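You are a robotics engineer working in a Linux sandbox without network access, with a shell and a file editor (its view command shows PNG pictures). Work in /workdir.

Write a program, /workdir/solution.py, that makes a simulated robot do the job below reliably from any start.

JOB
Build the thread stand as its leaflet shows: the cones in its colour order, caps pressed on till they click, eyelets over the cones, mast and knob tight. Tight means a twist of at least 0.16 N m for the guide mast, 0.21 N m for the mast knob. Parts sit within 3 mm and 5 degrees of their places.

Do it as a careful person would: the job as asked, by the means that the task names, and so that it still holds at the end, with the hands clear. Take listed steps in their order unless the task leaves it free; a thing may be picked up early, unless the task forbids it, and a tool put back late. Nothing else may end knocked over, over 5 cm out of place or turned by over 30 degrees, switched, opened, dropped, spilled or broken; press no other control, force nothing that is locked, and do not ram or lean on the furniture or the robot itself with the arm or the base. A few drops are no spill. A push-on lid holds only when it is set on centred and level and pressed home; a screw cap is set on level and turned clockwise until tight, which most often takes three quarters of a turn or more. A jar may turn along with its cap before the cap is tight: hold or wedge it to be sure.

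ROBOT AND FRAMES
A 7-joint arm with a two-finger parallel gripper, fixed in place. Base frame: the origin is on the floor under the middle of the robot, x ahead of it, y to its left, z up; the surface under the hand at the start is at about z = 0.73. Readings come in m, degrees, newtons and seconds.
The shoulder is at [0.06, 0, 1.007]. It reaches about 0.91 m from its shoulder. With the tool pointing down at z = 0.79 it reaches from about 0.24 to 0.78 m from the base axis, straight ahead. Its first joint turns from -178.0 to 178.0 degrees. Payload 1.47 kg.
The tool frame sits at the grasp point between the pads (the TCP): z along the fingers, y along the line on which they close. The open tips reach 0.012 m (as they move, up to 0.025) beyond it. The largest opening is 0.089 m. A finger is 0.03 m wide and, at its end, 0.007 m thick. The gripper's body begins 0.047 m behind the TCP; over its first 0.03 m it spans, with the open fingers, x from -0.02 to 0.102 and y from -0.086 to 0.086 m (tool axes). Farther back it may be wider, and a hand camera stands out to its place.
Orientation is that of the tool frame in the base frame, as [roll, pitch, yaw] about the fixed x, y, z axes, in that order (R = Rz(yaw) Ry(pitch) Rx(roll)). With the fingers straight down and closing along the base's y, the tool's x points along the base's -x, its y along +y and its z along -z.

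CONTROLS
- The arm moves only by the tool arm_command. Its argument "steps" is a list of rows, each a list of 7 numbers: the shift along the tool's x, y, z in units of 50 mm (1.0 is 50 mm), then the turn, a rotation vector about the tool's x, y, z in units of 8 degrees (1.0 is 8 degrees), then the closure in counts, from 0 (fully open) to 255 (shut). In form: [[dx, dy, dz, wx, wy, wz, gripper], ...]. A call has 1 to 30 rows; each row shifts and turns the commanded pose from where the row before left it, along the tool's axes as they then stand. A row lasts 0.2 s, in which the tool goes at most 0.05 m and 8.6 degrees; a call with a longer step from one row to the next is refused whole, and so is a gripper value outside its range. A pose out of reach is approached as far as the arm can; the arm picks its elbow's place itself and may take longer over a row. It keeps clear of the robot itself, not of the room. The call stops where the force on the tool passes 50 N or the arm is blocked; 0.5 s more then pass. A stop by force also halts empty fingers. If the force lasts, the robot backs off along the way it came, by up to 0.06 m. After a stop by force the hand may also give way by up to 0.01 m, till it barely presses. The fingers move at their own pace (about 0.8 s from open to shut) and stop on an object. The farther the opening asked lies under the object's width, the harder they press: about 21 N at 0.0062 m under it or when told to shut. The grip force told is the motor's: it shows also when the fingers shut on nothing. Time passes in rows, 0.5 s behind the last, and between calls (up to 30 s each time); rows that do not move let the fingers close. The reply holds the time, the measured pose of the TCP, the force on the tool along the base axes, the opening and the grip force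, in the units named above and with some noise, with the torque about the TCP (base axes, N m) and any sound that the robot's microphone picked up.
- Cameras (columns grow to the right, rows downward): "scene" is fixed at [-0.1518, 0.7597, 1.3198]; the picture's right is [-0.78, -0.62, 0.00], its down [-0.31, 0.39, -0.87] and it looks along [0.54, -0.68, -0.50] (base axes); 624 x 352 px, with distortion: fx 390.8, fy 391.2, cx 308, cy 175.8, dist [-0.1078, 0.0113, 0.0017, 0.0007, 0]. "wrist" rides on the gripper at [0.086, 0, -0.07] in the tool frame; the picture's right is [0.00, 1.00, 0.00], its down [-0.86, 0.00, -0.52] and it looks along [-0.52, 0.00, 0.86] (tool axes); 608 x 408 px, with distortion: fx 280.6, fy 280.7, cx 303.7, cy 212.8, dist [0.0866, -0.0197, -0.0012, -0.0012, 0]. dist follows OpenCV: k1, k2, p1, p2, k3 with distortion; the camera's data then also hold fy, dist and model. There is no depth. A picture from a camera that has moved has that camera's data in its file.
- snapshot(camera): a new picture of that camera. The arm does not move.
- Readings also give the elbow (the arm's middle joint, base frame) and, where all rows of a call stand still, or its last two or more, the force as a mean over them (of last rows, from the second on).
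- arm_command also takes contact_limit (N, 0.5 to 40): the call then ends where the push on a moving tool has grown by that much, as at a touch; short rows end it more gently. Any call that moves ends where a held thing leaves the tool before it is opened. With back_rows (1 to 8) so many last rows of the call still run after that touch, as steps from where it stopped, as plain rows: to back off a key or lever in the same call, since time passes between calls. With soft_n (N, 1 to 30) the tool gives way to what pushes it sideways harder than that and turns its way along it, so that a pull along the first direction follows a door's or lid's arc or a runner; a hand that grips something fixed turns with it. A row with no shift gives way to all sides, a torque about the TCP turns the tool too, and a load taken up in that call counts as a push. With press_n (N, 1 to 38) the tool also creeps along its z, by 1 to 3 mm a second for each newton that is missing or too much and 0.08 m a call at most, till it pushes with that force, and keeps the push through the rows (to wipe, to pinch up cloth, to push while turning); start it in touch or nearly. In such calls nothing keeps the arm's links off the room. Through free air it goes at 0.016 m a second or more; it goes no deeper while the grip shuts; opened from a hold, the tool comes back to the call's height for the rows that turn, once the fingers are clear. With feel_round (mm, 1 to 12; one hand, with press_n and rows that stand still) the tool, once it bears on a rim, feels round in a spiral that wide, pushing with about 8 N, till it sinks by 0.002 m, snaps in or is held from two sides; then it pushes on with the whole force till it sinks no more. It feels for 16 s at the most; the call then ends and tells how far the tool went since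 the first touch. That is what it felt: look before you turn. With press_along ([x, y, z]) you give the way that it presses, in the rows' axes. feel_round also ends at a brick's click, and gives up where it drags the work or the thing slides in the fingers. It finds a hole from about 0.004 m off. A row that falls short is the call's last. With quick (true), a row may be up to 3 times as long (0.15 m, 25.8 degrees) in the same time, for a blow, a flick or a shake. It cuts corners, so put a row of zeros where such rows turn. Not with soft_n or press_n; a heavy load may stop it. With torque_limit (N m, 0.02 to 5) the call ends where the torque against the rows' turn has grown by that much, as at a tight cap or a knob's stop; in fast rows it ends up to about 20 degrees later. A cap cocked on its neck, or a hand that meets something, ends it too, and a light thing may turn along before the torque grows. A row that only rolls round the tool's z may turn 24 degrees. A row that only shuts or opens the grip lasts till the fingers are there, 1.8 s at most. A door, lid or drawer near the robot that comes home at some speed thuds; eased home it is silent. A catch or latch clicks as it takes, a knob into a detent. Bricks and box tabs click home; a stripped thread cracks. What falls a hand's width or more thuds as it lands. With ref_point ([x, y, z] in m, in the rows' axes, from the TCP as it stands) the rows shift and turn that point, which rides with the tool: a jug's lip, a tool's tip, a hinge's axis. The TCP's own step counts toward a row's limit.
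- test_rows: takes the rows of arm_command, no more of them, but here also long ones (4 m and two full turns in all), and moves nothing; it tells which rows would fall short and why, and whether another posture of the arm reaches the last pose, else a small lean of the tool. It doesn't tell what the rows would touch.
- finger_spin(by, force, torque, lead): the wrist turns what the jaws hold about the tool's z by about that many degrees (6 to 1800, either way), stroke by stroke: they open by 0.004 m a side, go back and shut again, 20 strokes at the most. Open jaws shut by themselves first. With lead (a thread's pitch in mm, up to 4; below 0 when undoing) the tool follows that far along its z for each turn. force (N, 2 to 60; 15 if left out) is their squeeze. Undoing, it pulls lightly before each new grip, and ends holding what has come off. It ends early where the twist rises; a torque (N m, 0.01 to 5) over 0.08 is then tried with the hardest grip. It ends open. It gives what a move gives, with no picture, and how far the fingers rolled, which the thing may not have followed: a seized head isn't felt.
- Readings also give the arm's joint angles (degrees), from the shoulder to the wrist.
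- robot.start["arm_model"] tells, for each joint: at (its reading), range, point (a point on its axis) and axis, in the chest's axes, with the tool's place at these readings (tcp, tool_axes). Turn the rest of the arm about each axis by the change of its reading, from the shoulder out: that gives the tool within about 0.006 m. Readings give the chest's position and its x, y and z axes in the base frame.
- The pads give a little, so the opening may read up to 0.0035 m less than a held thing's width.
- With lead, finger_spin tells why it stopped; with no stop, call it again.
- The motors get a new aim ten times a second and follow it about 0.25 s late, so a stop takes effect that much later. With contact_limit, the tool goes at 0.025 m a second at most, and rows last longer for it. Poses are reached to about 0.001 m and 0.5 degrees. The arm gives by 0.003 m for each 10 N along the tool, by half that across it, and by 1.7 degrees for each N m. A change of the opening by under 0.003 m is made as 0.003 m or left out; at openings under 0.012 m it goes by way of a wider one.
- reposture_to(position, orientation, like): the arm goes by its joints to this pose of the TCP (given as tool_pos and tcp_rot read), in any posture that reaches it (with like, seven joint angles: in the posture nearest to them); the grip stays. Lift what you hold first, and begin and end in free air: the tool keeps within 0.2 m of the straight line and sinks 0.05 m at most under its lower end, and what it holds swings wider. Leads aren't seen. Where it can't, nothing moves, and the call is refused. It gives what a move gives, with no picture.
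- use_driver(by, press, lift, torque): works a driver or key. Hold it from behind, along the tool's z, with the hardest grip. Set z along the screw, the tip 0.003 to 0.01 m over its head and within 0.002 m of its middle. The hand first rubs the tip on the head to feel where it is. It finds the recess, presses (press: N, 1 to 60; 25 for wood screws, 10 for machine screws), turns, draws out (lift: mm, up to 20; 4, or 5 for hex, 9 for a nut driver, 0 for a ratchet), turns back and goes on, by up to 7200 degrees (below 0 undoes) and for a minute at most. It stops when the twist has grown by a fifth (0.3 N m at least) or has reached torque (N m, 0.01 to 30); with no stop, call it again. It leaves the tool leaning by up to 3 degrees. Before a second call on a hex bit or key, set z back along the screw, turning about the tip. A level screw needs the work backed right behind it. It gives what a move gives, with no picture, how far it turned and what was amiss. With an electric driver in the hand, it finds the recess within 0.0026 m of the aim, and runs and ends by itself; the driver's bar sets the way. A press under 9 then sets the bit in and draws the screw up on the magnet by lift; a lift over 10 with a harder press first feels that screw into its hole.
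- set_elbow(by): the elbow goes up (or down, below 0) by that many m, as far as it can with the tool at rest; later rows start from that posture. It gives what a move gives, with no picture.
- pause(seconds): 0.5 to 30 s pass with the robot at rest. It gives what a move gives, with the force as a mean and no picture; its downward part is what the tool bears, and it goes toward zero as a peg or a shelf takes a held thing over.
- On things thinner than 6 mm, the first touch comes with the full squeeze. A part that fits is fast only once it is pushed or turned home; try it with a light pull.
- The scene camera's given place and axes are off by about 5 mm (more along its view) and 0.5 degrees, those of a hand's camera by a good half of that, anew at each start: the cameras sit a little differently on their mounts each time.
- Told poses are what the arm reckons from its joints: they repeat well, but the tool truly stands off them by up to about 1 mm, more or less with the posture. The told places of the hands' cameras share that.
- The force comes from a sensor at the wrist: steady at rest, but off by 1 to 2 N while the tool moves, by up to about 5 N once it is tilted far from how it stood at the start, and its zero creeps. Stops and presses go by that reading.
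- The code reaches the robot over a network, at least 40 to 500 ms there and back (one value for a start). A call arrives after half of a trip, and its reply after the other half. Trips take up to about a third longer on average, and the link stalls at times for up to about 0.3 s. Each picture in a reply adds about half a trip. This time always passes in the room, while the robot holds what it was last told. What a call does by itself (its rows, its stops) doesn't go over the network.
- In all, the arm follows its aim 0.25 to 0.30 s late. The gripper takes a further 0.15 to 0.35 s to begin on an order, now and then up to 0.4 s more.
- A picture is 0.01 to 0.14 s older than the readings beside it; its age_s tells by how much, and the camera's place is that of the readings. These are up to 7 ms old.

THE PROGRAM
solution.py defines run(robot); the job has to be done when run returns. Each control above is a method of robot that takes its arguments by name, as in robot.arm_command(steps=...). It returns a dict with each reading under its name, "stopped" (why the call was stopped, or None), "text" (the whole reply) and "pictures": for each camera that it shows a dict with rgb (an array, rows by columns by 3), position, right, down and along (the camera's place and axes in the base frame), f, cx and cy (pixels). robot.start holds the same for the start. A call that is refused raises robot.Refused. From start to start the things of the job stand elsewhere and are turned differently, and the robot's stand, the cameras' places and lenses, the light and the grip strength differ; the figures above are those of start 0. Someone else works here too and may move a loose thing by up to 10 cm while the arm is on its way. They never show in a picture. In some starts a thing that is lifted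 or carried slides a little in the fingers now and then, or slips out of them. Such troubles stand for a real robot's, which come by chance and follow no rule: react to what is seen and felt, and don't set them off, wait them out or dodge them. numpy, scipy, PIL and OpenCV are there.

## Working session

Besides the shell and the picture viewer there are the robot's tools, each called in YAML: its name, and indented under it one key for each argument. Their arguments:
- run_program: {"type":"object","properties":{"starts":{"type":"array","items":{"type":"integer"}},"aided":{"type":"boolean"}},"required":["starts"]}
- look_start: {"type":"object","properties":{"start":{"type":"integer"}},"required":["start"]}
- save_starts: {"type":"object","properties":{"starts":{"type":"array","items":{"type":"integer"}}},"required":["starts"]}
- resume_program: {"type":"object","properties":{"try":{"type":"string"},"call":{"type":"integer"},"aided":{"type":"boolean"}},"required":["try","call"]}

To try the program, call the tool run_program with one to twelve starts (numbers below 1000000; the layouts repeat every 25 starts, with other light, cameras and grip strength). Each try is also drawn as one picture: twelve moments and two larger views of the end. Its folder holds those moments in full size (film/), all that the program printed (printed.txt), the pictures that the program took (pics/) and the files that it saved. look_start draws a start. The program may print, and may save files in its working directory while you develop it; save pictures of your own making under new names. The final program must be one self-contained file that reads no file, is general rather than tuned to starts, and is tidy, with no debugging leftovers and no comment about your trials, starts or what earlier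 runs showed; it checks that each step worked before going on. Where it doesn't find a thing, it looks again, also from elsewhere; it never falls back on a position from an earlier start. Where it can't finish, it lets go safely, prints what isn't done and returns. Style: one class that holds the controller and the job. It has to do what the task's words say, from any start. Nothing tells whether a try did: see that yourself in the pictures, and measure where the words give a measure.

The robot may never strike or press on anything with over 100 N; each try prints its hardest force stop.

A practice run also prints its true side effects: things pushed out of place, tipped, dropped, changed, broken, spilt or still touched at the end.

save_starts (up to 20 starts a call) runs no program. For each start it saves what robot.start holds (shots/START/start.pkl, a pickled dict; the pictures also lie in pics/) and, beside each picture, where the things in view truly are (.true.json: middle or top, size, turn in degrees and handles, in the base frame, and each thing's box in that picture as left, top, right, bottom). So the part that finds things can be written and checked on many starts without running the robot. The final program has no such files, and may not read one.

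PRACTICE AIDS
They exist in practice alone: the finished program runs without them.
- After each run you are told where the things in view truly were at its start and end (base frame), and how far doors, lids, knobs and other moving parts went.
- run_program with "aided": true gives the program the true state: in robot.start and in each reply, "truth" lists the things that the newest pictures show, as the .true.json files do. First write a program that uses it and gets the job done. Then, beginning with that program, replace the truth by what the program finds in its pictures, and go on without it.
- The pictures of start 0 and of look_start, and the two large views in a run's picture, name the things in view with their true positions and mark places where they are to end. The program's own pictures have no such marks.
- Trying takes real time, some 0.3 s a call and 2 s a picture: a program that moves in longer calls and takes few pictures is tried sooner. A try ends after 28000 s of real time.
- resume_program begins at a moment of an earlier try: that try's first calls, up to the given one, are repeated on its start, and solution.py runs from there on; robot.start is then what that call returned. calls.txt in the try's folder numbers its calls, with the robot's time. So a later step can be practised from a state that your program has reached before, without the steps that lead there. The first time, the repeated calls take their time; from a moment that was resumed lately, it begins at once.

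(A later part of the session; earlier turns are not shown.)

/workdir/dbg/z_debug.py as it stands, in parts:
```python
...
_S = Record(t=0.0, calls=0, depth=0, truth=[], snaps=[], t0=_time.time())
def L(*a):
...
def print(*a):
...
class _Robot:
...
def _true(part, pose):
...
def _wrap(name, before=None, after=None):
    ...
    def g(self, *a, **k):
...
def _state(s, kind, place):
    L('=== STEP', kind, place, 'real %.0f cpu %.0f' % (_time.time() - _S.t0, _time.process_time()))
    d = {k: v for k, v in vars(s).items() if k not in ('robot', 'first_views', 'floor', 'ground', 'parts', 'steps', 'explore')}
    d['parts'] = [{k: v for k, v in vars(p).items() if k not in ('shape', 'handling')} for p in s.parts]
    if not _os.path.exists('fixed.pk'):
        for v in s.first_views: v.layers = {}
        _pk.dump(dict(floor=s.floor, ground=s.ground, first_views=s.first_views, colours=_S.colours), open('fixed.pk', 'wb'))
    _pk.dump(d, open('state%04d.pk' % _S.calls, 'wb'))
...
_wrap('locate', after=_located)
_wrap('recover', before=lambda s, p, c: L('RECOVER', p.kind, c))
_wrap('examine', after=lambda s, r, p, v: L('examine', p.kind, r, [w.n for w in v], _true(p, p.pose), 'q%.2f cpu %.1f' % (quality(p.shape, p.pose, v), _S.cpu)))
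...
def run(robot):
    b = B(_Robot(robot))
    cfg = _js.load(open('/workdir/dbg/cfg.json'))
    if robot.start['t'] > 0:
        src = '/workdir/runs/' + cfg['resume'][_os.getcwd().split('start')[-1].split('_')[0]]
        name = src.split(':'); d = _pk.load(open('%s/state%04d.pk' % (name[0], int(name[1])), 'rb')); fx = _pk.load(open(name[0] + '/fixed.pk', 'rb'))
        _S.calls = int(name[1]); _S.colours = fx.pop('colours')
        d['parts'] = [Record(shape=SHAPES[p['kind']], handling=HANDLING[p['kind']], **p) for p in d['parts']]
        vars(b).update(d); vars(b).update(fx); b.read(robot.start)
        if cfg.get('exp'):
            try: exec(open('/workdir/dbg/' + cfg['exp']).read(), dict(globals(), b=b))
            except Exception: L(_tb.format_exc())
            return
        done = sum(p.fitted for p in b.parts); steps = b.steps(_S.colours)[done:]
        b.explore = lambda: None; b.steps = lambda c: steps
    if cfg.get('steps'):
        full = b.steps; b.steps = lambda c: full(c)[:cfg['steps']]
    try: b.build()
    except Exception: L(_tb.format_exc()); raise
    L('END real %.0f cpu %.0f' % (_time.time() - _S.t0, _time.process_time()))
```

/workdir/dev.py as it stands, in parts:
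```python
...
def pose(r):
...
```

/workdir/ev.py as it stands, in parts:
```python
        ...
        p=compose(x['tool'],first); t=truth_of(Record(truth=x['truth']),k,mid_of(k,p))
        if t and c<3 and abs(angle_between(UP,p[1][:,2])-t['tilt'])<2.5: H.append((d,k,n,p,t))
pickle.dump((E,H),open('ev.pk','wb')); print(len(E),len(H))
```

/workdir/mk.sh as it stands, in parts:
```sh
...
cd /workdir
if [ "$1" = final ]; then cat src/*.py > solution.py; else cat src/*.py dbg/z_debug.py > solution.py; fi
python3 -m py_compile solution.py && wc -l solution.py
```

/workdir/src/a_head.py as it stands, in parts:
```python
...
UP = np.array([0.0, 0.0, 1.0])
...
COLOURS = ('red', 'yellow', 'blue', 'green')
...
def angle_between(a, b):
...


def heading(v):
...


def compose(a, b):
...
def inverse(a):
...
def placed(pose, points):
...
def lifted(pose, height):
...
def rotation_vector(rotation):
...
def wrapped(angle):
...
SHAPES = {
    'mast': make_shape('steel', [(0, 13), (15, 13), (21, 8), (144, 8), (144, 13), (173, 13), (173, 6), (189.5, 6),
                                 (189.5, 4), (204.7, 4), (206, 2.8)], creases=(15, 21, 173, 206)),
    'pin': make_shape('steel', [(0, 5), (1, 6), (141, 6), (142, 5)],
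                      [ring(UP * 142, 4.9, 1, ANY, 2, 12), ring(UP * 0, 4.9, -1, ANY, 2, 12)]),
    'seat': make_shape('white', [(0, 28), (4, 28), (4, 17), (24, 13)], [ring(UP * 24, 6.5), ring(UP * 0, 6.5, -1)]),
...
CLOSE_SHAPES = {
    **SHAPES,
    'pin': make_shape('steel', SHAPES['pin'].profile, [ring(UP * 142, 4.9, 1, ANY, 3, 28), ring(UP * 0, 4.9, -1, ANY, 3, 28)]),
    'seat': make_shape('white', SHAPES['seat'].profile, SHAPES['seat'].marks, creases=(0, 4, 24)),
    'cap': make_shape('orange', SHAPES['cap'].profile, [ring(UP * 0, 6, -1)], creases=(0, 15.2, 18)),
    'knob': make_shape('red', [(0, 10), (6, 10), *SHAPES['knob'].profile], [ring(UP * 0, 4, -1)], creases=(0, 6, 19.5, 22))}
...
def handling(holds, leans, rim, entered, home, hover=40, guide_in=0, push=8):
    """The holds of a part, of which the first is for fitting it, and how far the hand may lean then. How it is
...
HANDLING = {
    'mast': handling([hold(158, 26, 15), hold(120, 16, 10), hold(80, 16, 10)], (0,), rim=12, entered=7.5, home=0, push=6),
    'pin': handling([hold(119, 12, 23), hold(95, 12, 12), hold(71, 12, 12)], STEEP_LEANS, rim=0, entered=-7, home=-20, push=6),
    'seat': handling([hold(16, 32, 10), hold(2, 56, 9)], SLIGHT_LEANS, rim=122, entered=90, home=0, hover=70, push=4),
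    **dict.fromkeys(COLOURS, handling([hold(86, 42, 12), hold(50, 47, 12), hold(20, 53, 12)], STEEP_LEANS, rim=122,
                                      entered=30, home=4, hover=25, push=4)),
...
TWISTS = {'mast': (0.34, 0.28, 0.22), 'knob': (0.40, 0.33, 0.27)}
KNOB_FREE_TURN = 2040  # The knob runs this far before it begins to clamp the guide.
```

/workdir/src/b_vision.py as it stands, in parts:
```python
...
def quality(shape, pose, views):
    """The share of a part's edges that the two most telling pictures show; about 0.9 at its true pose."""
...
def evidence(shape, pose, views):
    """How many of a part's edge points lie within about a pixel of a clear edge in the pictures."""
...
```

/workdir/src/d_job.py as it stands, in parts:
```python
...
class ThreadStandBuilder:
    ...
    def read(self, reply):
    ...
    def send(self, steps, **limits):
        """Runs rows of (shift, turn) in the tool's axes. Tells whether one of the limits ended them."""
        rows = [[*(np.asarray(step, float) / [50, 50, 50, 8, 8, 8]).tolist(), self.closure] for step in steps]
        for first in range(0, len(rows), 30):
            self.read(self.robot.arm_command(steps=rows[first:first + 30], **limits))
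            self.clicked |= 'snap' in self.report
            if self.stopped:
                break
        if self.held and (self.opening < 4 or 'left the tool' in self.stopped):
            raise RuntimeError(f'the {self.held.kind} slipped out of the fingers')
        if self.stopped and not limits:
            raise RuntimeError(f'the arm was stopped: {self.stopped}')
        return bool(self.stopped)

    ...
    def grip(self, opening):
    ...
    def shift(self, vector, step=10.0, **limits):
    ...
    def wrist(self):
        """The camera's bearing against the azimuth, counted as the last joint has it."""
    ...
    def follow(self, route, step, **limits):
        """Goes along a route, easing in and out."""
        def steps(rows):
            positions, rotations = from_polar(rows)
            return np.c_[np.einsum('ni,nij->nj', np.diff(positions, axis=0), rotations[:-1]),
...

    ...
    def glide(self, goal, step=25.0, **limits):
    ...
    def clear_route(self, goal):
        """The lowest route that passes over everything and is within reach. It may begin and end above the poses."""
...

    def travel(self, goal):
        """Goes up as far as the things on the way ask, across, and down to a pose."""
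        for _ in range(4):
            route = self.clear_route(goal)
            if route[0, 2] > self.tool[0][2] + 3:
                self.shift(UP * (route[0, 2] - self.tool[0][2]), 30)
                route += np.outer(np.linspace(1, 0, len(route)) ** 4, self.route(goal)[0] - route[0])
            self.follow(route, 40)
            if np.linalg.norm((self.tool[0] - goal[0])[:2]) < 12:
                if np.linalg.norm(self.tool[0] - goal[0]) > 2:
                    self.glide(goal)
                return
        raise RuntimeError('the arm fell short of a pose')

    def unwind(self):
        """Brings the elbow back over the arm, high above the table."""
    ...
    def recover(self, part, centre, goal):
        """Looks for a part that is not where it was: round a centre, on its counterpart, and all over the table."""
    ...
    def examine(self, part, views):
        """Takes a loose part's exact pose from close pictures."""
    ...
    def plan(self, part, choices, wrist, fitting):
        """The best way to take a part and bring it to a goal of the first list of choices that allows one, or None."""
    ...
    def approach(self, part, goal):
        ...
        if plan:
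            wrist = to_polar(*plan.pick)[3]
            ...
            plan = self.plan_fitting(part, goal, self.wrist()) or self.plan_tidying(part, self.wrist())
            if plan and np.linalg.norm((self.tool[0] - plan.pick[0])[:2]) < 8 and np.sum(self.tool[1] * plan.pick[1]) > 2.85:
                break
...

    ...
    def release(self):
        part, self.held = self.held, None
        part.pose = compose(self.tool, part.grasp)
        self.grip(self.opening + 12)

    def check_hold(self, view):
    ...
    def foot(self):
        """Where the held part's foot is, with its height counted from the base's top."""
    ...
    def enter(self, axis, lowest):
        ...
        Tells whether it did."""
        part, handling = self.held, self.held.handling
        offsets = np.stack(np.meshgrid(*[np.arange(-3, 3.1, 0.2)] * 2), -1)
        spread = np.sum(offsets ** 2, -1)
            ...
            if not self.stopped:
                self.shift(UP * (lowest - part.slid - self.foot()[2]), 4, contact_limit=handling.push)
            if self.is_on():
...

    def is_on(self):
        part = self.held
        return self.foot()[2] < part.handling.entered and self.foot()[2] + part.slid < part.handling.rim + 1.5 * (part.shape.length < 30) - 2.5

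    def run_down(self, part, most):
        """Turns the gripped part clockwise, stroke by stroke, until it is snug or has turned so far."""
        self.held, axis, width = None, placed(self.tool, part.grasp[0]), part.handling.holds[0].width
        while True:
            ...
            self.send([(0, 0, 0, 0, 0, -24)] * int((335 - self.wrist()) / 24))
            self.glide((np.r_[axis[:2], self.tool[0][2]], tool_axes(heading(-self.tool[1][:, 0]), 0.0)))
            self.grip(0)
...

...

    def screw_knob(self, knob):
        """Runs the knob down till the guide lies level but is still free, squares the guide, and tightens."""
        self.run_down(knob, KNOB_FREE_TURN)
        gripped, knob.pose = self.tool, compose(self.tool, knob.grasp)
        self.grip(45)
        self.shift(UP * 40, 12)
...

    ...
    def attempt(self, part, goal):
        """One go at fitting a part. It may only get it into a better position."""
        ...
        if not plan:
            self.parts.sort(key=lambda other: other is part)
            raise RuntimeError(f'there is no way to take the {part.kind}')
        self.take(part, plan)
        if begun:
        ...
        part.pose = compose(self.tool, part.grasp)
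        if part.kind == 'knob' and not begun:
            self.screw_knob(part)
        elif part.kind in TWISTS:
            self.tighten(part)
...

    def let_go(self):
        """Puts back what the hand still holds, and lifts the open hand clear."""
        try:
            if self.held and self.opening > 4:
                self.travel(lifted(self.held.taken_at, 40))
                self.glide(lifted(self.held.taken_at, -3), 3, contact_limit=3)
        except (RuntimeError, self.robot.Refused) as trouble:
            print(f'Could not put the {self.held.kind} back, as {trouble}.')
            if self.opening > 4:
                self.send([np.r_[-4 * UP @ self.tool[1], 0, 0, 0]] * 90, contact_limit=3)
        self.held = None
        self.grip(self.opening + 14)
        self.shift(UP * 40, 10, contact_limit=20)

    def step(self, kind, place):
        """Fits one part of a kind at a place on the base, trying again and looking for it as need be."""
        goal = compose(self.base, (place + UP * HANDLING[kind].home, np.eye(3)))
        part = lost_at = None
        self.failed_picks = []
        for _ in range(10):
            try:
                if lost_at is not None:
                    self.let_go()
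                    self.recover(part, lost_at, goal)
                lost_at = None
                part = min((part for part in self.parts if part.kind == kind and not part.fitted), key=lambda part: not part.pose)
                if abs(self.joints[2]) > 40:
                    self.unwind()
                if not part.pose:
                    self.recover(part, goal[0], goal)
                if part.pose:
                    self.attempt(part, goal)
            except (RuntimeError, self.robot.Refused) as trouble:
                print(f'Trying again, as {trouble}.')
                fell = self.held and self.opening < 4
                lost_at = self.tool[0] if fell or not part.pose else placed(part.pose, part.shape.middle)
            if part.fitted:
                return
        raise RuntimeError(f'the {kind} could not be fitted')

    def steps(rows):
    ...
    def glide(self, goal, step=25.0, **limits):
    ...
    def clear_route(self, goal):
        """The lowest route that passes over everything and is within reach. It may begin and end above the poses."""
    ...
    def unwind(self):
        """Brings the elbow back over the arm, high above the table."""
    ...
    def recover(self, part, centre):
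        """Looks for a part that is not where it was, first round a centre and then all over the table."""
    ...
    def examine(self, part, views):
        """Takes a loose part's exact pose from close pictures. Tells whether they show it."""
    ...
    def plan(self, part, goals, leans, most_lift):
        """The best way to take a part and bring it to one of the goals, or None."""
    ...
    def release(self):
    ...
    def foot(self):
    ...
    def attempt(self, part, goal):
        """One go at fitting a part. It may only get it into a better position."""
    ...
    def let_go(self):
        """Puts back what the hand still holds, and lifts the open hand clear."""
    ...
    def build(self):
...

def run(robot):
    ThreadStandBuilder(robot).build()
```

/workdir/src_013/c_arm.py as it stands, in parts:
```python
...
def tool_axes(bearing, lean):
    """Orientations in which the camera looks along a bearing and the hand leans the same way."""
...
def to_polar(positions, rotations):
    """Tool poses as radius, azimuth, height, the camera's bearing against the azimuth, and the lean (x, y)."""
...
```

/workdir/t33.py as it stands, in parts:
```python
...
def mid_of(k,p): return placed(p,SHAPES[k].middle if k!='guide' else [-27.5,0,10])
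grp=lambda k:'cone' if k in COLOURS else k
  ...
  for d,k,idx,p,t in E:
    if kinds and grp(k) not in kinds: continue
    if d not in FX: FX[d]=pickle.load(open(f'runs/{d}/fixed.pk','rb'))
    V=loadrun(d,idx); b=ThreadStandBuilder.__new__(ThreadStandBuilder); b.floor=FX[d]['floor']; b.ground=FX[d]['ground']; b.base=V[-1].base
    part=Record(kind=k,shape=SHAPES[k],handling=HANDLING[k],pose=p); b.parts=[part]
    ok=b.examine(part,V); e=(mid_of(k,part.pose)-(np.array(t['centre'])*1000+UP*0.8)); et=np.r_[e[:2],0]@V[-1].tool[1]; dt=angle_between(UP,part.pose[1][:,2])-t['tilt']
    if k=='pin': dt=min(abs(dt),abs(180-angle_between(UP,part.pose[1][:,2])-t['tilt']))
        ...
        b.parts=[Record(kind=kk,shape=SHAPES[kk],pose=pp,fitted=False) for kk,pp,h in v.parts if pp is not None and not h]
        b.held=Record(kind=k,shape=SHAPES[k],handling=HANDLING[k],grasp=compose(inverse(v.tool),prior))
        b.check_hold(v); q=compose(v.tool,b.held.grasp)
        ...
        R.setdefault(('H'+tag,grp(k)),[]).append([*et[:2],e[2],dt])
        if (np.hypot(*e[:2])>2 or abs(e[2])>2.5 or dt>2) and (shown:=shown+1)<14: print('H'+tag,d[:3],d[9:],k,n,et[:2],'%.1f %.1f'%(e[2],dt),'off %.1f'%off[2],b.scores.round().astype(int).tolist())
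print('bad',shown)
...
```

```bash
cd /workdir; python3 - <<'E'
s=open('src/d_job.py').read()
def rep(a,b):
    global s
    assert s.count(a)==1,(s.count(a),a)
    s=s.replace(a,b)
rep('''        part = self.held
        return self.foot()[2] < part.handling.entered and self.foot()[2] + part.slid < part.handling.rim + 1.5 * (part.shape.length < 30) - 2.5
''','''        return self.foot()[2] < self.held.handling.entered
''')
rep("UP * (lowest - part.slid - self.foot()[2])","UP * (lowest - self.foot()[2])")
rep("        part, handling = self.held, self.held.handling\n        offsets","        handling = self.held.handling\n        offsets")
rep('''            raise RuntimeError(f'the {self.held.kind} slipped out of the fingers')
''','''            part, self.held = self.held, None
            part.pose = compose(self.tool, part.grasp)
            raise RuntimeError(f'the {part.kind} slipped out of the fingers')
''')
rep('''        for _ in range(4):
            route = self.clear_route(goal)
''','''        for _ in range(4):
            if self.is_over(goal):
                return self.glide(goal)
            route = self.clear_route(goal)
''')
rep('''            self.follow(route, 40)
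            if np.linalg.norm((self.tool[0] - goal[0])[:2]) < 12:
                if np.linalg.norm(self.tool[0] - goal[0]) > 2:
                    self.glide(goal)
                return
''','''            self.follow(route, 40)
            if self.is_over(goal) and np.linalg.norm(self.tool[0] - goal[0]) < 2:
                return
''')
rep('''    def travel(self, goal):''','''    def is_over(self, pose):
        """Whether the tool is straight above or below a pose, and turned much the same."""
        return np.linalg.norm((self.tool[0] - pose[0])[:2]) < 10 and np.sum(self.tool[1] * pose[1]) > 2.85 and \\
            abs(to_polar(*pose)[3] - self.wrist()) < 90

    def travel(self, goal):''')
rep("if plan and np.linalg.norm((self.tool[0] - plan.pick[0])[:2]) < 8 and np.sum(self.tool[1] * plan.pick[1]) > 2.85:","if plan and self.is_over(plan.pick):")
rep("self.held, axis, width = None, placed(self.tool, part.grasp[0]), part.handling.holds[0].width","self.held, width = None, part.handling.holds[0].width")
rep("self.glide((np.r_[axis[:2], self.tool[0][2]], tool_axes(heading(-self.tool[1][:, 0]), 0.0)))","self.glide((np.r_[part.pose[0][:2], self.tool[0][2]], tool_axes(heading(-self.tool[1][:, 0]), 0.0)))")
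rep('''    def screw_knob(self, knob):''','''    def screw_knob(self, knob, free_turn):''')
rep('''        self.run_down(knob, KNOB_FREE_TURN)
        gripped, knob.pose = self.tool, compose(self.tool, knob.grasp)
''','''        self.run_down(knob, free_turn)
        gripped = self.tool
''')
rep('''        if part.kind == 'knob' and not begun:
            self.screw_knob(part)
        elif part.kind in TWISTS:''','''        if part.kind == 'knob':
            self.screw_knob(part, 0 if begun else KNOB_FREE_TURN)
        elif part.kind == 'mast':''')
a=s.index('    def let_go'); b=s.index('    def steps(')
s=s[:a]+'''    def let_go(self):
        """Puts back what the hand still holds, and lifts the open hand clear."""
        try:
            if self.held:
                self.travel(lifted(self.held.taken_at, 40))
                self.glide(lifted(self.held.taken_at, -3), 3, contact_limit=3)
        except (RuntimeError, self.robot.Refused) as trouble:
            print(f'Could not put the part back, as {trouble}.')
            if self.held:
                self.shift(-UP * 360, 4, contact_limit=3)
        if self.held:
            self.release()
        else:
            self.grip(self.opening + 14)
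        self.shift(UP * 40, 10, contact_limit=20)

    def step(self, kind, place):
        """Fits one part of a kind at a place on the base, trying again and looking for it as need be."""
        goal = compose(self.base, (place + UP * HANDLING[kind].home, np.eye(3)))
        self.failed_picks, self.clicked, troubled = [], False, None
        for _ in range(10):
            part = troubled or min((part for part in self.parts if part.kind == kind and not part.fitted),
                                   key=lambda part: not part.pose)
            try:
                if troubled:
                    self.let_go()
                if abs(self.joints[2]) > 40:
                    self.unwind()
                if troubled or not part.pose:
                    troubled = None
                    self.recover(part, placed(part.pose, part.shape.middle) if part.pose else goal[0], goal)
                if part.pose:
                    self.attempt(part, goal)
            except (RuntimeError, self.robot.Refused) as trouble:
                print(f'Trying again, as {trouble}.')
                troubled = part
            if part.fitted:
                return
        raise RuntimeError(f'the {kind} could not be fitted')

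'''+s[b:]
rep('''            self.parts.sort(key=lambda other: other is part)
            raise RuntimeError(f'there is no way to take the {part.kind}')
''','''            print(f'There is no way to take the {part.kind} as it lies.')
            return self.parts.sort(key=lambda other: other is part)
''')
open('src/d_job.py','w').write(s)

s=open('dbg/z_debug.py').read()
a=s.index("_wrap('recover'"); b=s.index('def run(robot)')
s=s[:a]+'''_wrap('recover', before=lambda s, p, c, g: L('RECOVER', p.kind, c), after=lambda s, r, p, c, g: L('recovered', p.kind, _true(p, p.pose) if p.pose else 'MISSING', '| truth', [(t['centre'], t['tilt']) for t in _S.truth if p.kind in t['name'].split()]))
_wrap('examine', before=lambda s, p, v: L('exam?', p.kind, [w.n for w in v], 'q%.2f' % quality(p.shape, p.pose, v)), after=lambda s, r, p, v: L('examine', p.kind, True, [w.n for w in v], _true(p, p.pose), 'q%.2f cpu %.1f' % (quality(p.shape, p.pose, v), _S.cpu)))
_wrap('plan', after=lambda s, r, p, c, w, f: L('plan', p.kind, 'fit' if f else 'tidy', 'none' if not r else 'cost %.1f pick %s place %s lift %.1f lean %.0f open %d rest %.0f' % (r.cost, to_polar(*r.pick).round(), to_polar(*r.place).round(), r.lift, np.degrees(np.arctan2(r.grasp[1][0, 2], -r.grasp[1][2, 2])), r.opening, angle_between(UP, r.place[1] @ r.grasp[1][:, 2])), 'cpu %.1f' % _S.cpu))
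_wrap('take', after=lambda s, r, p, g: L('took', p.kind, 'o%.1f' % s.opening, 'grasp', p.grasp[0]))
def _hold0(s, v): _S.g = s.held.grasp
_wrap('check_hold', before=_hold0, after=lambda s, r, v: L('hold', s.held.kind, 'moved', s.held.grasp[0] - _S.g[0], rotation_vector(s.held.grasp[1] @ _S.g[1].T), _true(s.held, compose(s.tool, s.held.grasp)), 'ev%.0f' % evidence(CLOSE_SHAPES[s.held.kind], compose(s.tool, s.held.grasp), [v])))
_wrap('aim', after=lambda s, r, p, g, v: (setattr(_S, 'axis', r), L('aim', r, 'off(tool) %.2f %.2f' % tuple((np.r_[(r - g[0])[:2], 0] @ s.tool[1])[:2]))))
_wrap('is_on', after=lambda s, r: L('peck', s.held.kind, 'ON' if r else 'miss', 'off(tool) %.2f %.2f' % tuple((np.r_[(s.foot() - _S.axis)[:2], 0] @ s.tool[1])[:2]), 'over rim %.1f' % (s.foot()[2] - s.held.handling.rim)))
_wrap('press', after=lambda s, r, m: L('pressed', s.clicked, s.tool[0], s.force))
_wrap('sits', after=lambda s, r, p, g, v: L('sits', p.kind, r, _true(p, g), 'q%.2f' % quality(p.shape, g, v)))
_wrap('measure_guide', after=lambda s, r, g, v: L('guide swing %.2f q%.2f' % (wrapped(heading(r[1][:, 0]) - heading(s.base[1][:, 0])), quality(SHAPES['guide'], r, v)), [t['yaw'] for t in _S.truth if 'thread guide' in t['name']]))
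def _drop_hook(b, plan, seed):
    rng = np.random.default_rng(seed); real = b.robot.arm_command; step = b.step; todo = Record(left=None)
    def stepped(kind, place):
        todo.left = rng.uniform(0.05, 1) if rng.random() < plan.get('cone' if kind in COLOURS else kind, 0) else None
        return step(kind, place)
    def command(steps, **k):
        if b.held and todo.left is not None and not k and len(steps) > 5:
            at = int(todo.left * (len(steps) - 1)); todo.left = None; wide = int(np.clip((88.9 - b.opening - 7) / 0.349, 0, 255))
            L('DROP', b.held.kind, 'row', at, 'of', len(steps))
            real(steps=[r[:6] + [r[6] if i < at - 2 else wide] for i, r in enumerate(steps[:at + 2])])
            return real(steps=[[0] * 6 + [255]])
        return real(steps=steps, **k)
    b.robot.arm_command = command; b.step = stepped
'''+s[b:]
s=s.replace("    try: b.build()","    no = _os.getcwd().split('start')[-1].split('_')[0]\n    if no in cfg.get('drops', {}): _drop_hook(b, cfg['drops'][no], int(no))\n    try: b.build()")
s=s.replace("'steps', 'explore')}","'steps', 'explore', 'step', 'missed')}")
open('dbg/z_debug.py','w').write(s)
s=open('t33.py').read()
s=s.replace("ok=b.examine(part,V);","b.missed=[]; ok=True\n    try: b.examine(part,V)\n    except RuntimeError: ok=False\n    pass;")
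s=s.replace("grasp=compose(inverse(v.tool),prior))","grasp=compose(inverse(v.tool),prior),slid=0.0,pitch_doubt=0.4)").replace(",b.scores.round().astype(int).tolist()","")
s=s.replace("    if kinds and grp(k) not in kinds: continue\n    v=","    if kinds and grp(k) not in kinds or (k=='pin' and d<'013'): continue\n    v=")
open('t33.py','w').write(s)
s=open('ev.py').read()
s=s.replace("        if t and c<3","        if k in('mast','knob'): t=dict(centre=(mid_of(k,p)-UP*0.8)/1000,tilt=round(angle_between(UP,p[1][:,2])))\n        if t and c<3")
open('ev.py','w').write(s)
E
python3 ev.py runs/012_start* runs/013_start*; python3 t33.py h mast,knob,guide,pin; echo '{"resume":{}}' > dbg/cfg.json; ./mk.sh; cat t11.py | head -40
```

```text
from tv import *
np.set_printoptions(precision=0)
M=pickle.load(open('mounts.pk','rb'))
for s in eval(sys.argv[1]):
    st=pickle.load(open(f'shots/{s}/start.pkl','rb'))
    b=ThreadStandBuilder(Record(start=st)); V=load(f'runs/009_start{s}',M[s][0])[:11]; W=V[:6]
    b.base=(np.r_[M[s][1][0][:2],764.],turned(UP*heading(M[s][1][1][:,0]))); b.mount=M[s][0]
    b.calibrate(V,0.1)
    b.mat,b.leaflet=match_mat(b.base,W),match_leaflet(b.base,W); b.chart(); t=time.time(); b.locate(W)
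    b.chart([(part.kind, part.pose if part.kind == 'guide' else (part.pose[0], b.base[1])) for part in b.parts if part.pose and part.kind in STANDS])
    print('start',s,'%.0fs'%(time.time()-t),[read_colours(b.leaflet,v) for v in V if read_colours(b.leaflet,v)])
    for kind,place in b.steps(COLOURS):
        goal=compose(b.base,(place+UP*HANDLING[kind].home,np.eye(3)))
        p=[p for p in b.parts if p.kind==kind and not p.fitted][0]
        if not p.pose: print(kind,'MISSING'); p.pose=goal; p.fitted=True; continue
        T=[x for x in V[0].truth if kind in x['name'].split() and np.linalg.norm(np.array(x['centre'])*1000-placed(p.pose,p.shape.middle))<12]
        if not T or T[0]['tilt']<3:
            if p.pose[1][2,2]>0.8 and kind!='guide': m=placed(p.pose,p.shape.middle); p.pose=(np.r_[m[:2],b.floor[cells(m)]],np.eye(3))
        t=time.time(); r=b.plan_fitting(p,goal); how='direct'
        if not r: r=b.plan_tidying(p); how='TIDY'
        print('  ',kind,'q%.2f tilt %.0f'%(quality(p.shape,p.pose,W),angle_between(UP,p.pose[1][:,2])),how,'none' if not r else 'cost %.1f pick %s place %s lift %.1f lean %.0f open %d' % (r.cost, to_polar(*r.pick), to_polar(*r.place), r.lift, np.degrees(np.arctan2(r.grasp[1][0, 2], -r.grasp[1][2, 2])), r.opening),'%.1fs'%(time.time()-t))
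        p.pose=goal; p.fitted=TrueTraceback (most recent call last):
  File "<stdin>", line 17, in <module>
  File "<stdin>", line 4, in rep
AssertionError: (2, '        for _ in range(4):\n            route = self.clear_route(goal)\n')
Traceback (most recent call last):
  File "/workdir/ev.py", line 2, in <module>
    from tv import *
  File "/workdir/tv.py", line 4, in <module>
    for f in sorted(glob.glob('/workdir/src/*.py')): exec(compile(open(f).read(),f,'exec'))
                                                          ~~~~~~~^^^^^^^^^^^^^^^^^^^^^^^^^
  File "/workdir/src/d_job.py", line 804
    way = np.r_[0, np.cumsum((np.linalg.norm(steps(route).reshape(-1, 2, 3), axis=2) / [step, 7.5]).max(1) + 1e-6)]
                                                                                                                   ^
IndentationError: unindent does not match any outer indentation level
Traceback (most recent call last):
  File "/workdir/t33.py", line 1, in <module>
    from tv import *
  File "/workdir/tv.py", line 4, in <module>
    for f in sorted(glob.glob('/workdir/src/*.py')): exec(compile(open(f).read(),f,'exec'))
                                                          ~~~~~~~^^^^^^^^^^^^^^^^^^^^^^^^^
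  File "/workdir/src/d_job.py", line 804
    way = np.r_[0, np.cumsum((np.linalg.norm(steps(route).reshape(-1, 2, 3), axis=2) / [step, 7.5]).max(1) + 1e-6)]
                                                                                                                   ^
IndentationError: unindent does not match any outer indentation level
Sorry: IndentationError: unindent does not match any outer indentation level (solution.py, line 1622)
```

```bash
cd /workdir; ls; wc -l src/*.py dbg/*.py; grep -n "    def " src/d_job.py; cat dbg/cfg.json; cat mk.sh
```

```text
__pycache__
cal0.py
dbg
dev.py
ev.pk
ev.py
lg.sh
m0.npy
meas.py
mk.sh
mounts.pk
pics
runs
sheet.py
shots
solution.py
src
src_013
start0
t1.py
t10.py
t11.py
t12.py
t13.py
t2.py
t20.py
t21.py
t22.py
t23.py
t24.py
t25.py
t3.py
t30.py
t31.py
t32.py
t33.py
t34.py
t35.py
t4.py
t5.py
t6.py
t7.py
t8.py
t9.py
top.log
tv.py
v
vis.py
   238 src/a_head.py
   481 src/b_vision.py
    99 src/c_arm.py
  1416 src/d_job.py
    22 dbg/e1.py
    34 dbg/e2.py
    98 dbg/z_debug.py
  2388 total
16:    def __init__(self, robot):
37:    def read(self, reply):
45:    def send(self, steps, **limits):
59:    def set_opening(self, opening):
62:    def grip(self, opening):
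66:    def shift(self, vector, step=10.0, **limits):
70:    def wrist(self):
75:    def route(self, goal):
83:    def follow(self, route, step, **limits):
85:        def steps(rows):
95:    def glide(self, goal, step=25.0, **limits):
98:    def clear_route(self, goal):
116:    def travel(self, goal):
130:    def unwind(self):
142:    def heights(self, without=None):
147:    def rate(self, positions, rotations, opening, maps):
164:    def maps(self, heights, others=None, reach=4):
170:    def upright_at(self, point, opening):
178:    def snap(self):
181:    def look_at(self, point, distance, bearing, lean=0.0, subject=None):
199:    def look_round(self, point, distance, count, subject=None):
205:    def find_base(self):
218:    def survey(self):
223:    def calibrate(self, views, rise):
230:    def chart(self, stands=()):
240:    def feel_base(self):
249:    def explore(self):
272:    def read_leaflet(self, views):
282:    def spots(self, centre, reach, step):
290:    def on_table(self, points):
294:    def locate(self, views, centre=None, reach=620):
314:    def mirages(self, shape):
319:    def recover(self, part, centre, goal):
338:    def examine(self, part, views):
353:    def rests_squarely(self, part):
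358:    def look_at_place(self, part, goal):
361:    def find_on_counterpart(self, part, goal, views, least):
375:    def measure_guide(self, goal, views):
383:    def pick_options(self, part, hold, leans, maps, wrist):
412:    def place_option(self, part, option, goal, maps, fitting):
429:    def plan(self, part, choices, wrist, fitting):
450:    def plan_fitting(self, part, goal, wrist):
453:    def free_spots(self, part):
464:    def plan_tidying(self, part, wrist):
478:    def hover_over(self, pose, least):
485:    def approach(self, part, goal):
509:    def take(self, part, plan):
528:    def release(self):
533:    def check_hold(self, view):
550:    def upright_hold(self, plan, foot):
558:    def set_down(self, plan):
568:    def aim(self, part, goal, view):
582:    def foot(self):
586:    def enter(self, axis, lowest):
612:    def is_on(self):
616:    def run_down(self, part, most):
631:    def tighten(self, part):
640:    def square_guide(self):
664:    def screw_knob(self, knob):
678:    def press(self, most):
687:    def press_on(self, cap):
700:    def put_on(self, part, plan, goal):
720:    def attempt(self, part, goal):
755:    def sits(self, part, goal, views):
759:    def let_go(self):
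773:    def step(self, kind, place):
799:    def steps(rows):
809:    def glide(self, goal, step=25.0, **limits):
812:    def clear_route(self, goal):
830:    def travel(self, goal):
844:    def unwind(self):
856:    def heights(self, without=None):
861:    def rate(self, positions, rotations, opening, maps):
878:    def maps(self, heights, others=None, reach=4):
884:    def upright_at(self, point, opening):
892:    def snap(self):
895:    def look_at(self, point, distance, bearing, lean=0.0, subject=None):
913:    def look_round(self, point, distance, count, subject=None):
919:    def find_base(self):
932:    def survey(self):
937:    def calibrate(self, views, rise):
944:    def chart(self, stands=()):
954:    def feel_base(self):
963:    def explore(self):
986:    def read_leaflet(self, views):
996:    def spots(self, centre, reach, step):
1004:    def on_table(self, points):
1008:    def locate(self, views, centre=None, reach=620):
1028:    def recover(self, part, centre):
1044:    def examine(self, part, views):
1059:    def rests_squarely(self, part):
1066:    def pick_options(self, part, leans, maps):
1091:    def place_option(self, part, grasp, goal, maps, most_lift, wrist):
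1101:    def plan(self, part, goals, leans, most_lift):
1122:    def plan_fitting(self, part, goal):
1125:    def plan_tidying(self, part):
1146:    def hover_over(self, pose, least, part):
1153:    def take(self, part, goal):
1191:    def release(self):
1196:    def check_hold(self, view):
1208:    def upright_hold(self, place, grasp, foot):
1214:    def set_down(self, plan):
1222:    def aim(self, part, goal, view):
1237:    def foot(self):
1240:    def enter(self, axis, lowest):
1266:    def is_on(self, lowest):
1269:    def screw_down(self, part):
1291:    def press(self, most):
1298:    def press_on(self, cap):
1311:    def fit(self, part, plan, goal):
1338:    def sits(self, part, goal, views):
1350:    def attempt(self, part, goal):
1365:    def let_go(self):
1379:    def step(self, kind, place):
1400:    def steps(self, colours):
1404:    def build(self):
{"resume":{}}
#!/bin/sh
cd /workdir
if [ "$1" = final ]; then cat src/*.py > solution.py; else cat src/*.py dbg/z_debug.py > solution.py; fi
python3 -m py_compile solution.py && wc -l solution.py
```

```bash
cd /workdir; cat src/a_head.py
```

```text
"""Builds the thread stand as its leaflet shows.

Lengths are in mm, angles in degrees and forces in N. A pose is a pair (position, rotation matrix).
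Parts are found by matching the outlines of their known shapes to pictures of the wrist camera.
"""
from types import SimpleNamespace as Record

import cv2
import numpy as np
from scipy.spatial.transform import Rotation

UP = np.array([0.0, 0.0, 1.0])
TOOL_DOWN = np.diag([-1.0, 1.0, -1.0])

CAMERA = np.array([86.0, 0.0, -70.0])
SHOULDER = np.array([60.0, 0.0, 0.0])

TABLE_Z = 730.0
MAT_THICKNESS = 9.0
BASE_THICKNESS = 25.0
HOLES = [np.array([0.0, y, 0.0]) for y in (114, 38, -38, -114)]
STUD = np.array([60.0, 0.0, 0.0])
COLOURS = ('red', 'yellow', 'blue', 'green')

# Hue of each paint as (log R/G, log G/B), and the saturation below which a pixel is not that paint.
HUES = {'red': (1.0, 0.02, 0.08), 'yellow': (0.27, 0.96, 0.28), 'blue': (-0.42, -0.91, 0.05),
        'green': (-0.82, 0.57, 0.06), 'orange': (0.73, 0.68, 0.27)}

# What a mark looks like, going outward: paint ends, paint begins, a dark hole ends, anything changes, nothing does.
PAINT, INLAY, HOLE, ANY, PLAIN = range(5)
# The edges of a turned body: a rim or a wall against the background, or a crease between two faces.
RIM, WALL, CREASE = range(3)


# ---------------------------------------------------------------- geometry

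def unit(v):
    return v / np.maximum(np.linalg.norm(v, axis=-1, keepdims=True), 1e-9)


def turned(vector):
    """Rotation matrix (or matrices) of a rotation vector in degrees."""
    return Rotation.from_rotvec(vector, degrees=True).as_matrix()


def angle_between(a, b):
    return np.degrees(np.arccos(np.clip(np.sum(unit(a) * unit(b), -1), -1, 1)))


def heading(v):
    return np.degrees(np.arctan2(v[..., 1], v[..., 0]))


def compose(a, b):
    return a[0] + a[1] @ b[0], a[1] @ b[1]


def inverse(a):
    return -a[1].T @ a[0], a[1].T


def placed(pose, points):
    return pose[0] + np.asarray(points, float) @ pose[1].T


def lifted(pose, height):
    return pose[0] + np.multiply.outer(height, UP), pose[1]


def spun(pose, angles):
    """A pose turned about its own z axis by each of these angles."""
    return np.tile(pose[0], (len(angles), 1)), pose[1] @ turned(np.multiply.outer(angles, UP))


def rotation_vector(rotation):
    return Rotation.from_matrix(rotation).as_rotvec(degrees=True)


def wrapped(angle):
    return (angle + 180) % 360 - 180


def box_points(low, high, step):
    """Points on the surface of a box."""
    axes = [np.linspace(a, b, int(np.ceil(abs(b - a) / step)) + 1) for a, b in zip(low, high)]
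    grid = np.stack(np.meshgrid(*axes), -1).reshape(-1, 3)
    return grid[((grid == low) | (grid == high)).any(1)]


# ---------------------------------------------------------------- shapes

def ring(centre, radius, face=1, kind=HOLE, weight=2.0, count=16):
    """Edge marks (point, tangent, outward, facing, length, kind) round a circle that faces up or down."""
    t = np.arange(count) * 2 * np.pi / count
    out = np.c_[np.cos(t), np.sin(t), 0 * t]
    rest = np.tile([0, 0, face, weight * 2 * np.pi * radius / count, kind], (count, 1))
    return np.c_[centre + radius * out, np.cross(UP, out), out, rest]


def border(corners, kind, count, weight=1.0):
    """Edge marks along a flat polygon whose corners run counter-clockwise."""
    corners = np.array(corners, float)
    face = unit(np.cross(corners[1] - corners[0], corners[2] - corners[1]))
    marks = []
    for a, b in zip(corners, np.roll(corners, -1, 0)):
        rest = np.r_[unit(b - a), np.cross(unit(b - a), face), face, weight * np.linalg.norm(b - a) / count, kind]
        marks += [np.r_[a + (b - a) * (k + 0.5) / count, rest] for k in range(count)]
    return np.array(marks)


def lathe_samples(profile, creases):
    """Places where a turned body can show an edge, as rows of z, radius, angle (or the side, on a wall), the
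    sort of edge, length, and the normals (radial, axial) of the faces below and above."""
    rows = []
    line = np.array([(profile[0][0], 0), *profile, (profile[-1][0], 0)], float)
    along = np.diff(line, axis=0)
    normals = unit(along * [1, -1])
    for (z, r), below, above, (dz, dr) in zip(line[1:-1], normals, normals[1:], along[1:]):
        sorts = [RIM] * bool(below[0] * above[1] - below[1] * above[0] > 0.15) + [CREASE] * (z in creases)
        count = 2 * int(np.clip(r, 6, 14))
        rows += [(z, r, (k + 0.5) * 2 * np.pi / count, sort, 2 * np.pi * r / count, *below, *above)
                 for k in range(count) for sort in sorts]
        count = int(np.sqrt(dz) + 0.3) if dz > 4 else 0
        rows += [(z + dz * (k + 0.5) / count, r + dr * (k + 0.5) / count, side, WALL, dz / count, *above, *above)
                 for k in range(count) for side in (-1, 1)]
    return np.array(rows)


def lathe_points(profile, step):
    points = []
    line = np.array([(profile[0][0], 0), *profile, (profile[-1][0], 0)], float)
    for a, b in zip(line, line[1:]):
        for z, r in np.linspace(a, b, int(np.linalg.norm(b - a) / step) + 2):
            t = np.linspace(0, 2 * np.pi, int(2 * np.pi * r / step) + 3)[1:]
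            points.append(np.c_[r * np.cos(t), r * np.sin(t), z + 0 * t])
    return np.vstack(points)


def make_shape(paint, profile=None, marks=(), boxes=(), solid=None, fuzz=0.0, creases=(), painted=np.inf):
    """A rigid thing: a turned body about its z axis, painted up to some height, further edge marks, and boxes
    that take up room."""
    solid = solid or profile
    dense, sparse = (np.vstack([lathe_points(solid, step) if solid else np.zeros((0, 3))] +
                               [box_points(low, high, step) for low, high in boxes]) for step in (1.4, 6))
    length = solid[-1][0] if solid else 0.0
    return Record(paint=paint, profile=profile, samples=lathe_samples(profile, creases) if profile else None,
                  marks=np.vstack([np.zeros((0, 14)), *marks]), dense=dense, sparse=sparse, length=length,
                  middle=UP * length / 2, radius=max(r for _, r in solid) if solid else 0.0, fuzz=fuzz,
                  painted=-np.inf if paint == 'steel' else painted)


def altered(shape, **changes):
    return Record(**{**vars(shape), **changes})


def rectangle(x0, x1, y, z=0.0):
    return [(x0, -y, z), (x1, -y, z), (x1, y, z), (x0, y, z)]


def cone_shape(colour):
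    winding = [(9.5, 27.2), (92.5, 19.2), (96, 16.5), (96.1, 11), (104, 11)]
    return make_shape(colour, [(6, 24), *winding], [ring(UP * 104, 6.7), ring(UP * 3, 20, -1, INLAY, 0.5)],
                      solid=[(0, 20), *winding], fuzz=3.0, creases=(96.1, 104), painted=96)


SHAPES = {
    'mast': make_shape('steel', [(0, 13), (15, 13), (21, 8), (144, 8), (144, 13), (173, 13), (173, 6), (189.5, 6),
                                 (189.5, 4), (204.7, 4), (206, 2.8)], creases=(15, 21, 173, 206)),
    'pin': make_shape('steel', [(0, 5), (1, 6), (141, 6), (142, 5)],
                      [ring(UP * 142, 4.9, 1, ANY, 2, 12), ring(UP * 0, 4.9, -1, ANY, 2, 12)]),
    'seat': make_shape('white', [(0, 28), (4, 28), (4, 17), (24, 13)], [ring(UP * 24, 6.5), ring(UP * 0, 6.5, -1)]),
    'cap': make_shape('orange', [(0, 13.9), (15.2, 13.9), (18, 11.1)],
                      [ring(UP * 0, 6, -1), ring(UP * 0, 13.9, -1, ANY, 0.4), ring(UP * 15.2, 13.9, 1, ANY, 0.4),
                       ring(UP * 18, 6, 1, PLAIN, 1, 8)]),
    'knob': make_shape('red', [(6, 15), (19.5, 15), (22, 9.5)],
                       [ring(UP * 3, 10, -1, INLAY, 1), ring(UP * 19.5, 15, 1, ANY, 0.4), ring(UP * 21, 9, 1, PLAIN, 1, 8)],
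                       solid=[(0, 10), (6, 10), (6, 15), (19.5, 15), (22, 9.5)]),
    'guide': make_shape('white', [(0, 14), (20, 14)],
                        [ring(UP * 20, 6.3), *(ring(hole + [-60, 0, 13], 5.75, 1, INLAY, 1, 12) for hole in HOLES),
                         border(rectangle(-69, -51, 128.3, 12.4), PAINT, 8, 0.2)],
                        [((-69, -128, 0), (-51, 128, 13)), ((-51, -8, 0), (-12, 8, 13))]),
    **{colour: cone_shape(colour) for colour in COLOURS}}
# From close by, every crease shows, while a part in the hand's shadow hardly shows its paint.
CLOSE_SHAPES = {
    **SHAPES,
    'pin': make_shape('steel', SHAPES['pin'].profile, [ring(UP * 142, 4.9, 1, ANY, 3, 28), ring(UP * 0, 4.9, -1, ANY, 3, 28)]),
    'seat': make_shape('white', SHAPES['seat'].profile, SHAPES['seat'].marks, creases=(0, 4, 24)),
    'cap': make_shape('orange', SHAPES['cap'].profile, [ring(UP * 0, 6, -1)], creases=(0, 15.2, 18)),
    'knob': make_shape('red', [(0, 10), (6, 10), *SHAPES['knob'].profile], [ring(UP * 0, 4, -1)], creases=(0, 6, 19.5, 22))}
BASE = make_shape('steel', marks=[ring(hole, 6.1, count=24) for hole in HOLES])
PLATE = make_shape('steel', marks=[border(rectangle(-38, 78, 152), ANY, 12)], boxes=[((-38, -152, -1), (78, 152, 0))])
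MAT_EDGE = make_shape('grey', marks=[border(rectangle(-1, 0, 125), PAINT, 40)[40:80]])

PIN_END = make_shape('steel', [(118, 6), (141, 6), (142, 5)], [ring(UP * 142, 4.9, 1, ANY, 2, 12)])

# The leaflet leans back from its lower edge. Its picture of the finished stand shows the cones in this patch.
LEAFLET_CONES = np.array([(0.491 * up, y, 0.871 * up + 3) for up in range(26, 58) for y in range(40, 166)])
LEAFLET = make_shape('white', marks=[border([(0, 212, 3), (0, -212, 3), (147, -212, 264), (147, 212, 264)], PAINT, 16)],
                     boxes=[((x, -214, 1.78 * x + 12), (x + 3, 214, 1.78 * x + 13)) for x in range(-2, 147, 3)] +
                     [((147, -214, 274), (220, 214, 275))])

# What the parts stand in or lie on at first, from the mat up.
GUIDE_REST = 12.0
STANDS = {'pin': box_points((-24, -24, 24), (24, 24, 25), 1.4), 'mast': box_points((-23, -23, 15), (23, 23, 16), 1.4),
          'guide': np.vstack([box_points((x0, y - w, 0), (x1, y + w, GUIDE_REST), 1.4)
                              for x0, x1, y, w in ((-19, 19, 0, 20), (-80, -40, 75, 5), (-80, -40, -75, 5))])}


def hold(point, width, bite):
    """A place to grip a part: the point between the pads, the width there, and how far the fingertips reach past it."""
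    return Record(point=np.array(point, float) if np.ndim(point) else UP * point, width=width, bite=bite)


def handling(holds, leans, rim, entered, home, hover=40, guide_in=0, push=8):
    """The holds of a part, of which the first is for fitting it, and how far the hand may lean then. How it is
    fitted, as heights of its foot over the base: where it meets its counterpart, where it is surely on, and where
    it ends."""
    return Record(holds=holds, leans=leans, rim=rim, entered=entered, home=home, hover=hover, guide_in=guide_in, push=push)


SLIGHT_LEANS = (0, -10, 10, -20, -30)
STEEP_LEANS = SLIGHT_LEANS + (-40, -50, -60)
ANY_LEAN = np.arange(-180, 180, 6.0)
HANDLING = {
    'mast': handling([hold(158, 26, 15), hold(120, 16, 10), hold(80, 16, 10)], (0,), rim=12, entered=7.5, home=0, push=6),
    'pin': handling([hold(119, 12, 23), hold(95, 12, 12), hold(71, 12, 12)], STEEP_LEANS, rim=0, entered=-7, home=-20, push=6),
    'seat': handling([hold(16, 32, 10), hold(2, 56, 9)], SLIGHT_LEANS, rim=122, entered=90, home=0, hover=70, push=4),
    **dict.fromkeys(COLOURS, handling([hold(86, 42, 12), hold(50, 47, 12), hold(20, 53, 12)], STEEP_LEANS, rim=122,
                                      entered=30, home=4, hover=25, push=4)),
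    'cap': handling([hold(10, 28, 8)], SLIGHT_LEANS, rim=122, entered=115, home=110, push=6),
    'guide': handling([hold((-30.5, 0, 7), 16, 5)], (0, -10, 10, -20, 20), rim=190, entered=177, home=173, hover=50,
                      guide_in=16, push=4),
    'knob': handling([hold(14, 30, 7.5)], (0,), rim=206, entered=202.5, home=193)}

THREAD_PITCH = 1.25
# Twists to try in turn: the fingers of a weak gripper slip before the first. All are more than the job asks.
TWISTS = {'mast': (0.34, 0.28, 0.22), 'knob': (0.40, 0.33, 0.27)}
KNOB_FREE_TURN = 2040  # The knob runs this far before it begins to clamp the guide.
```

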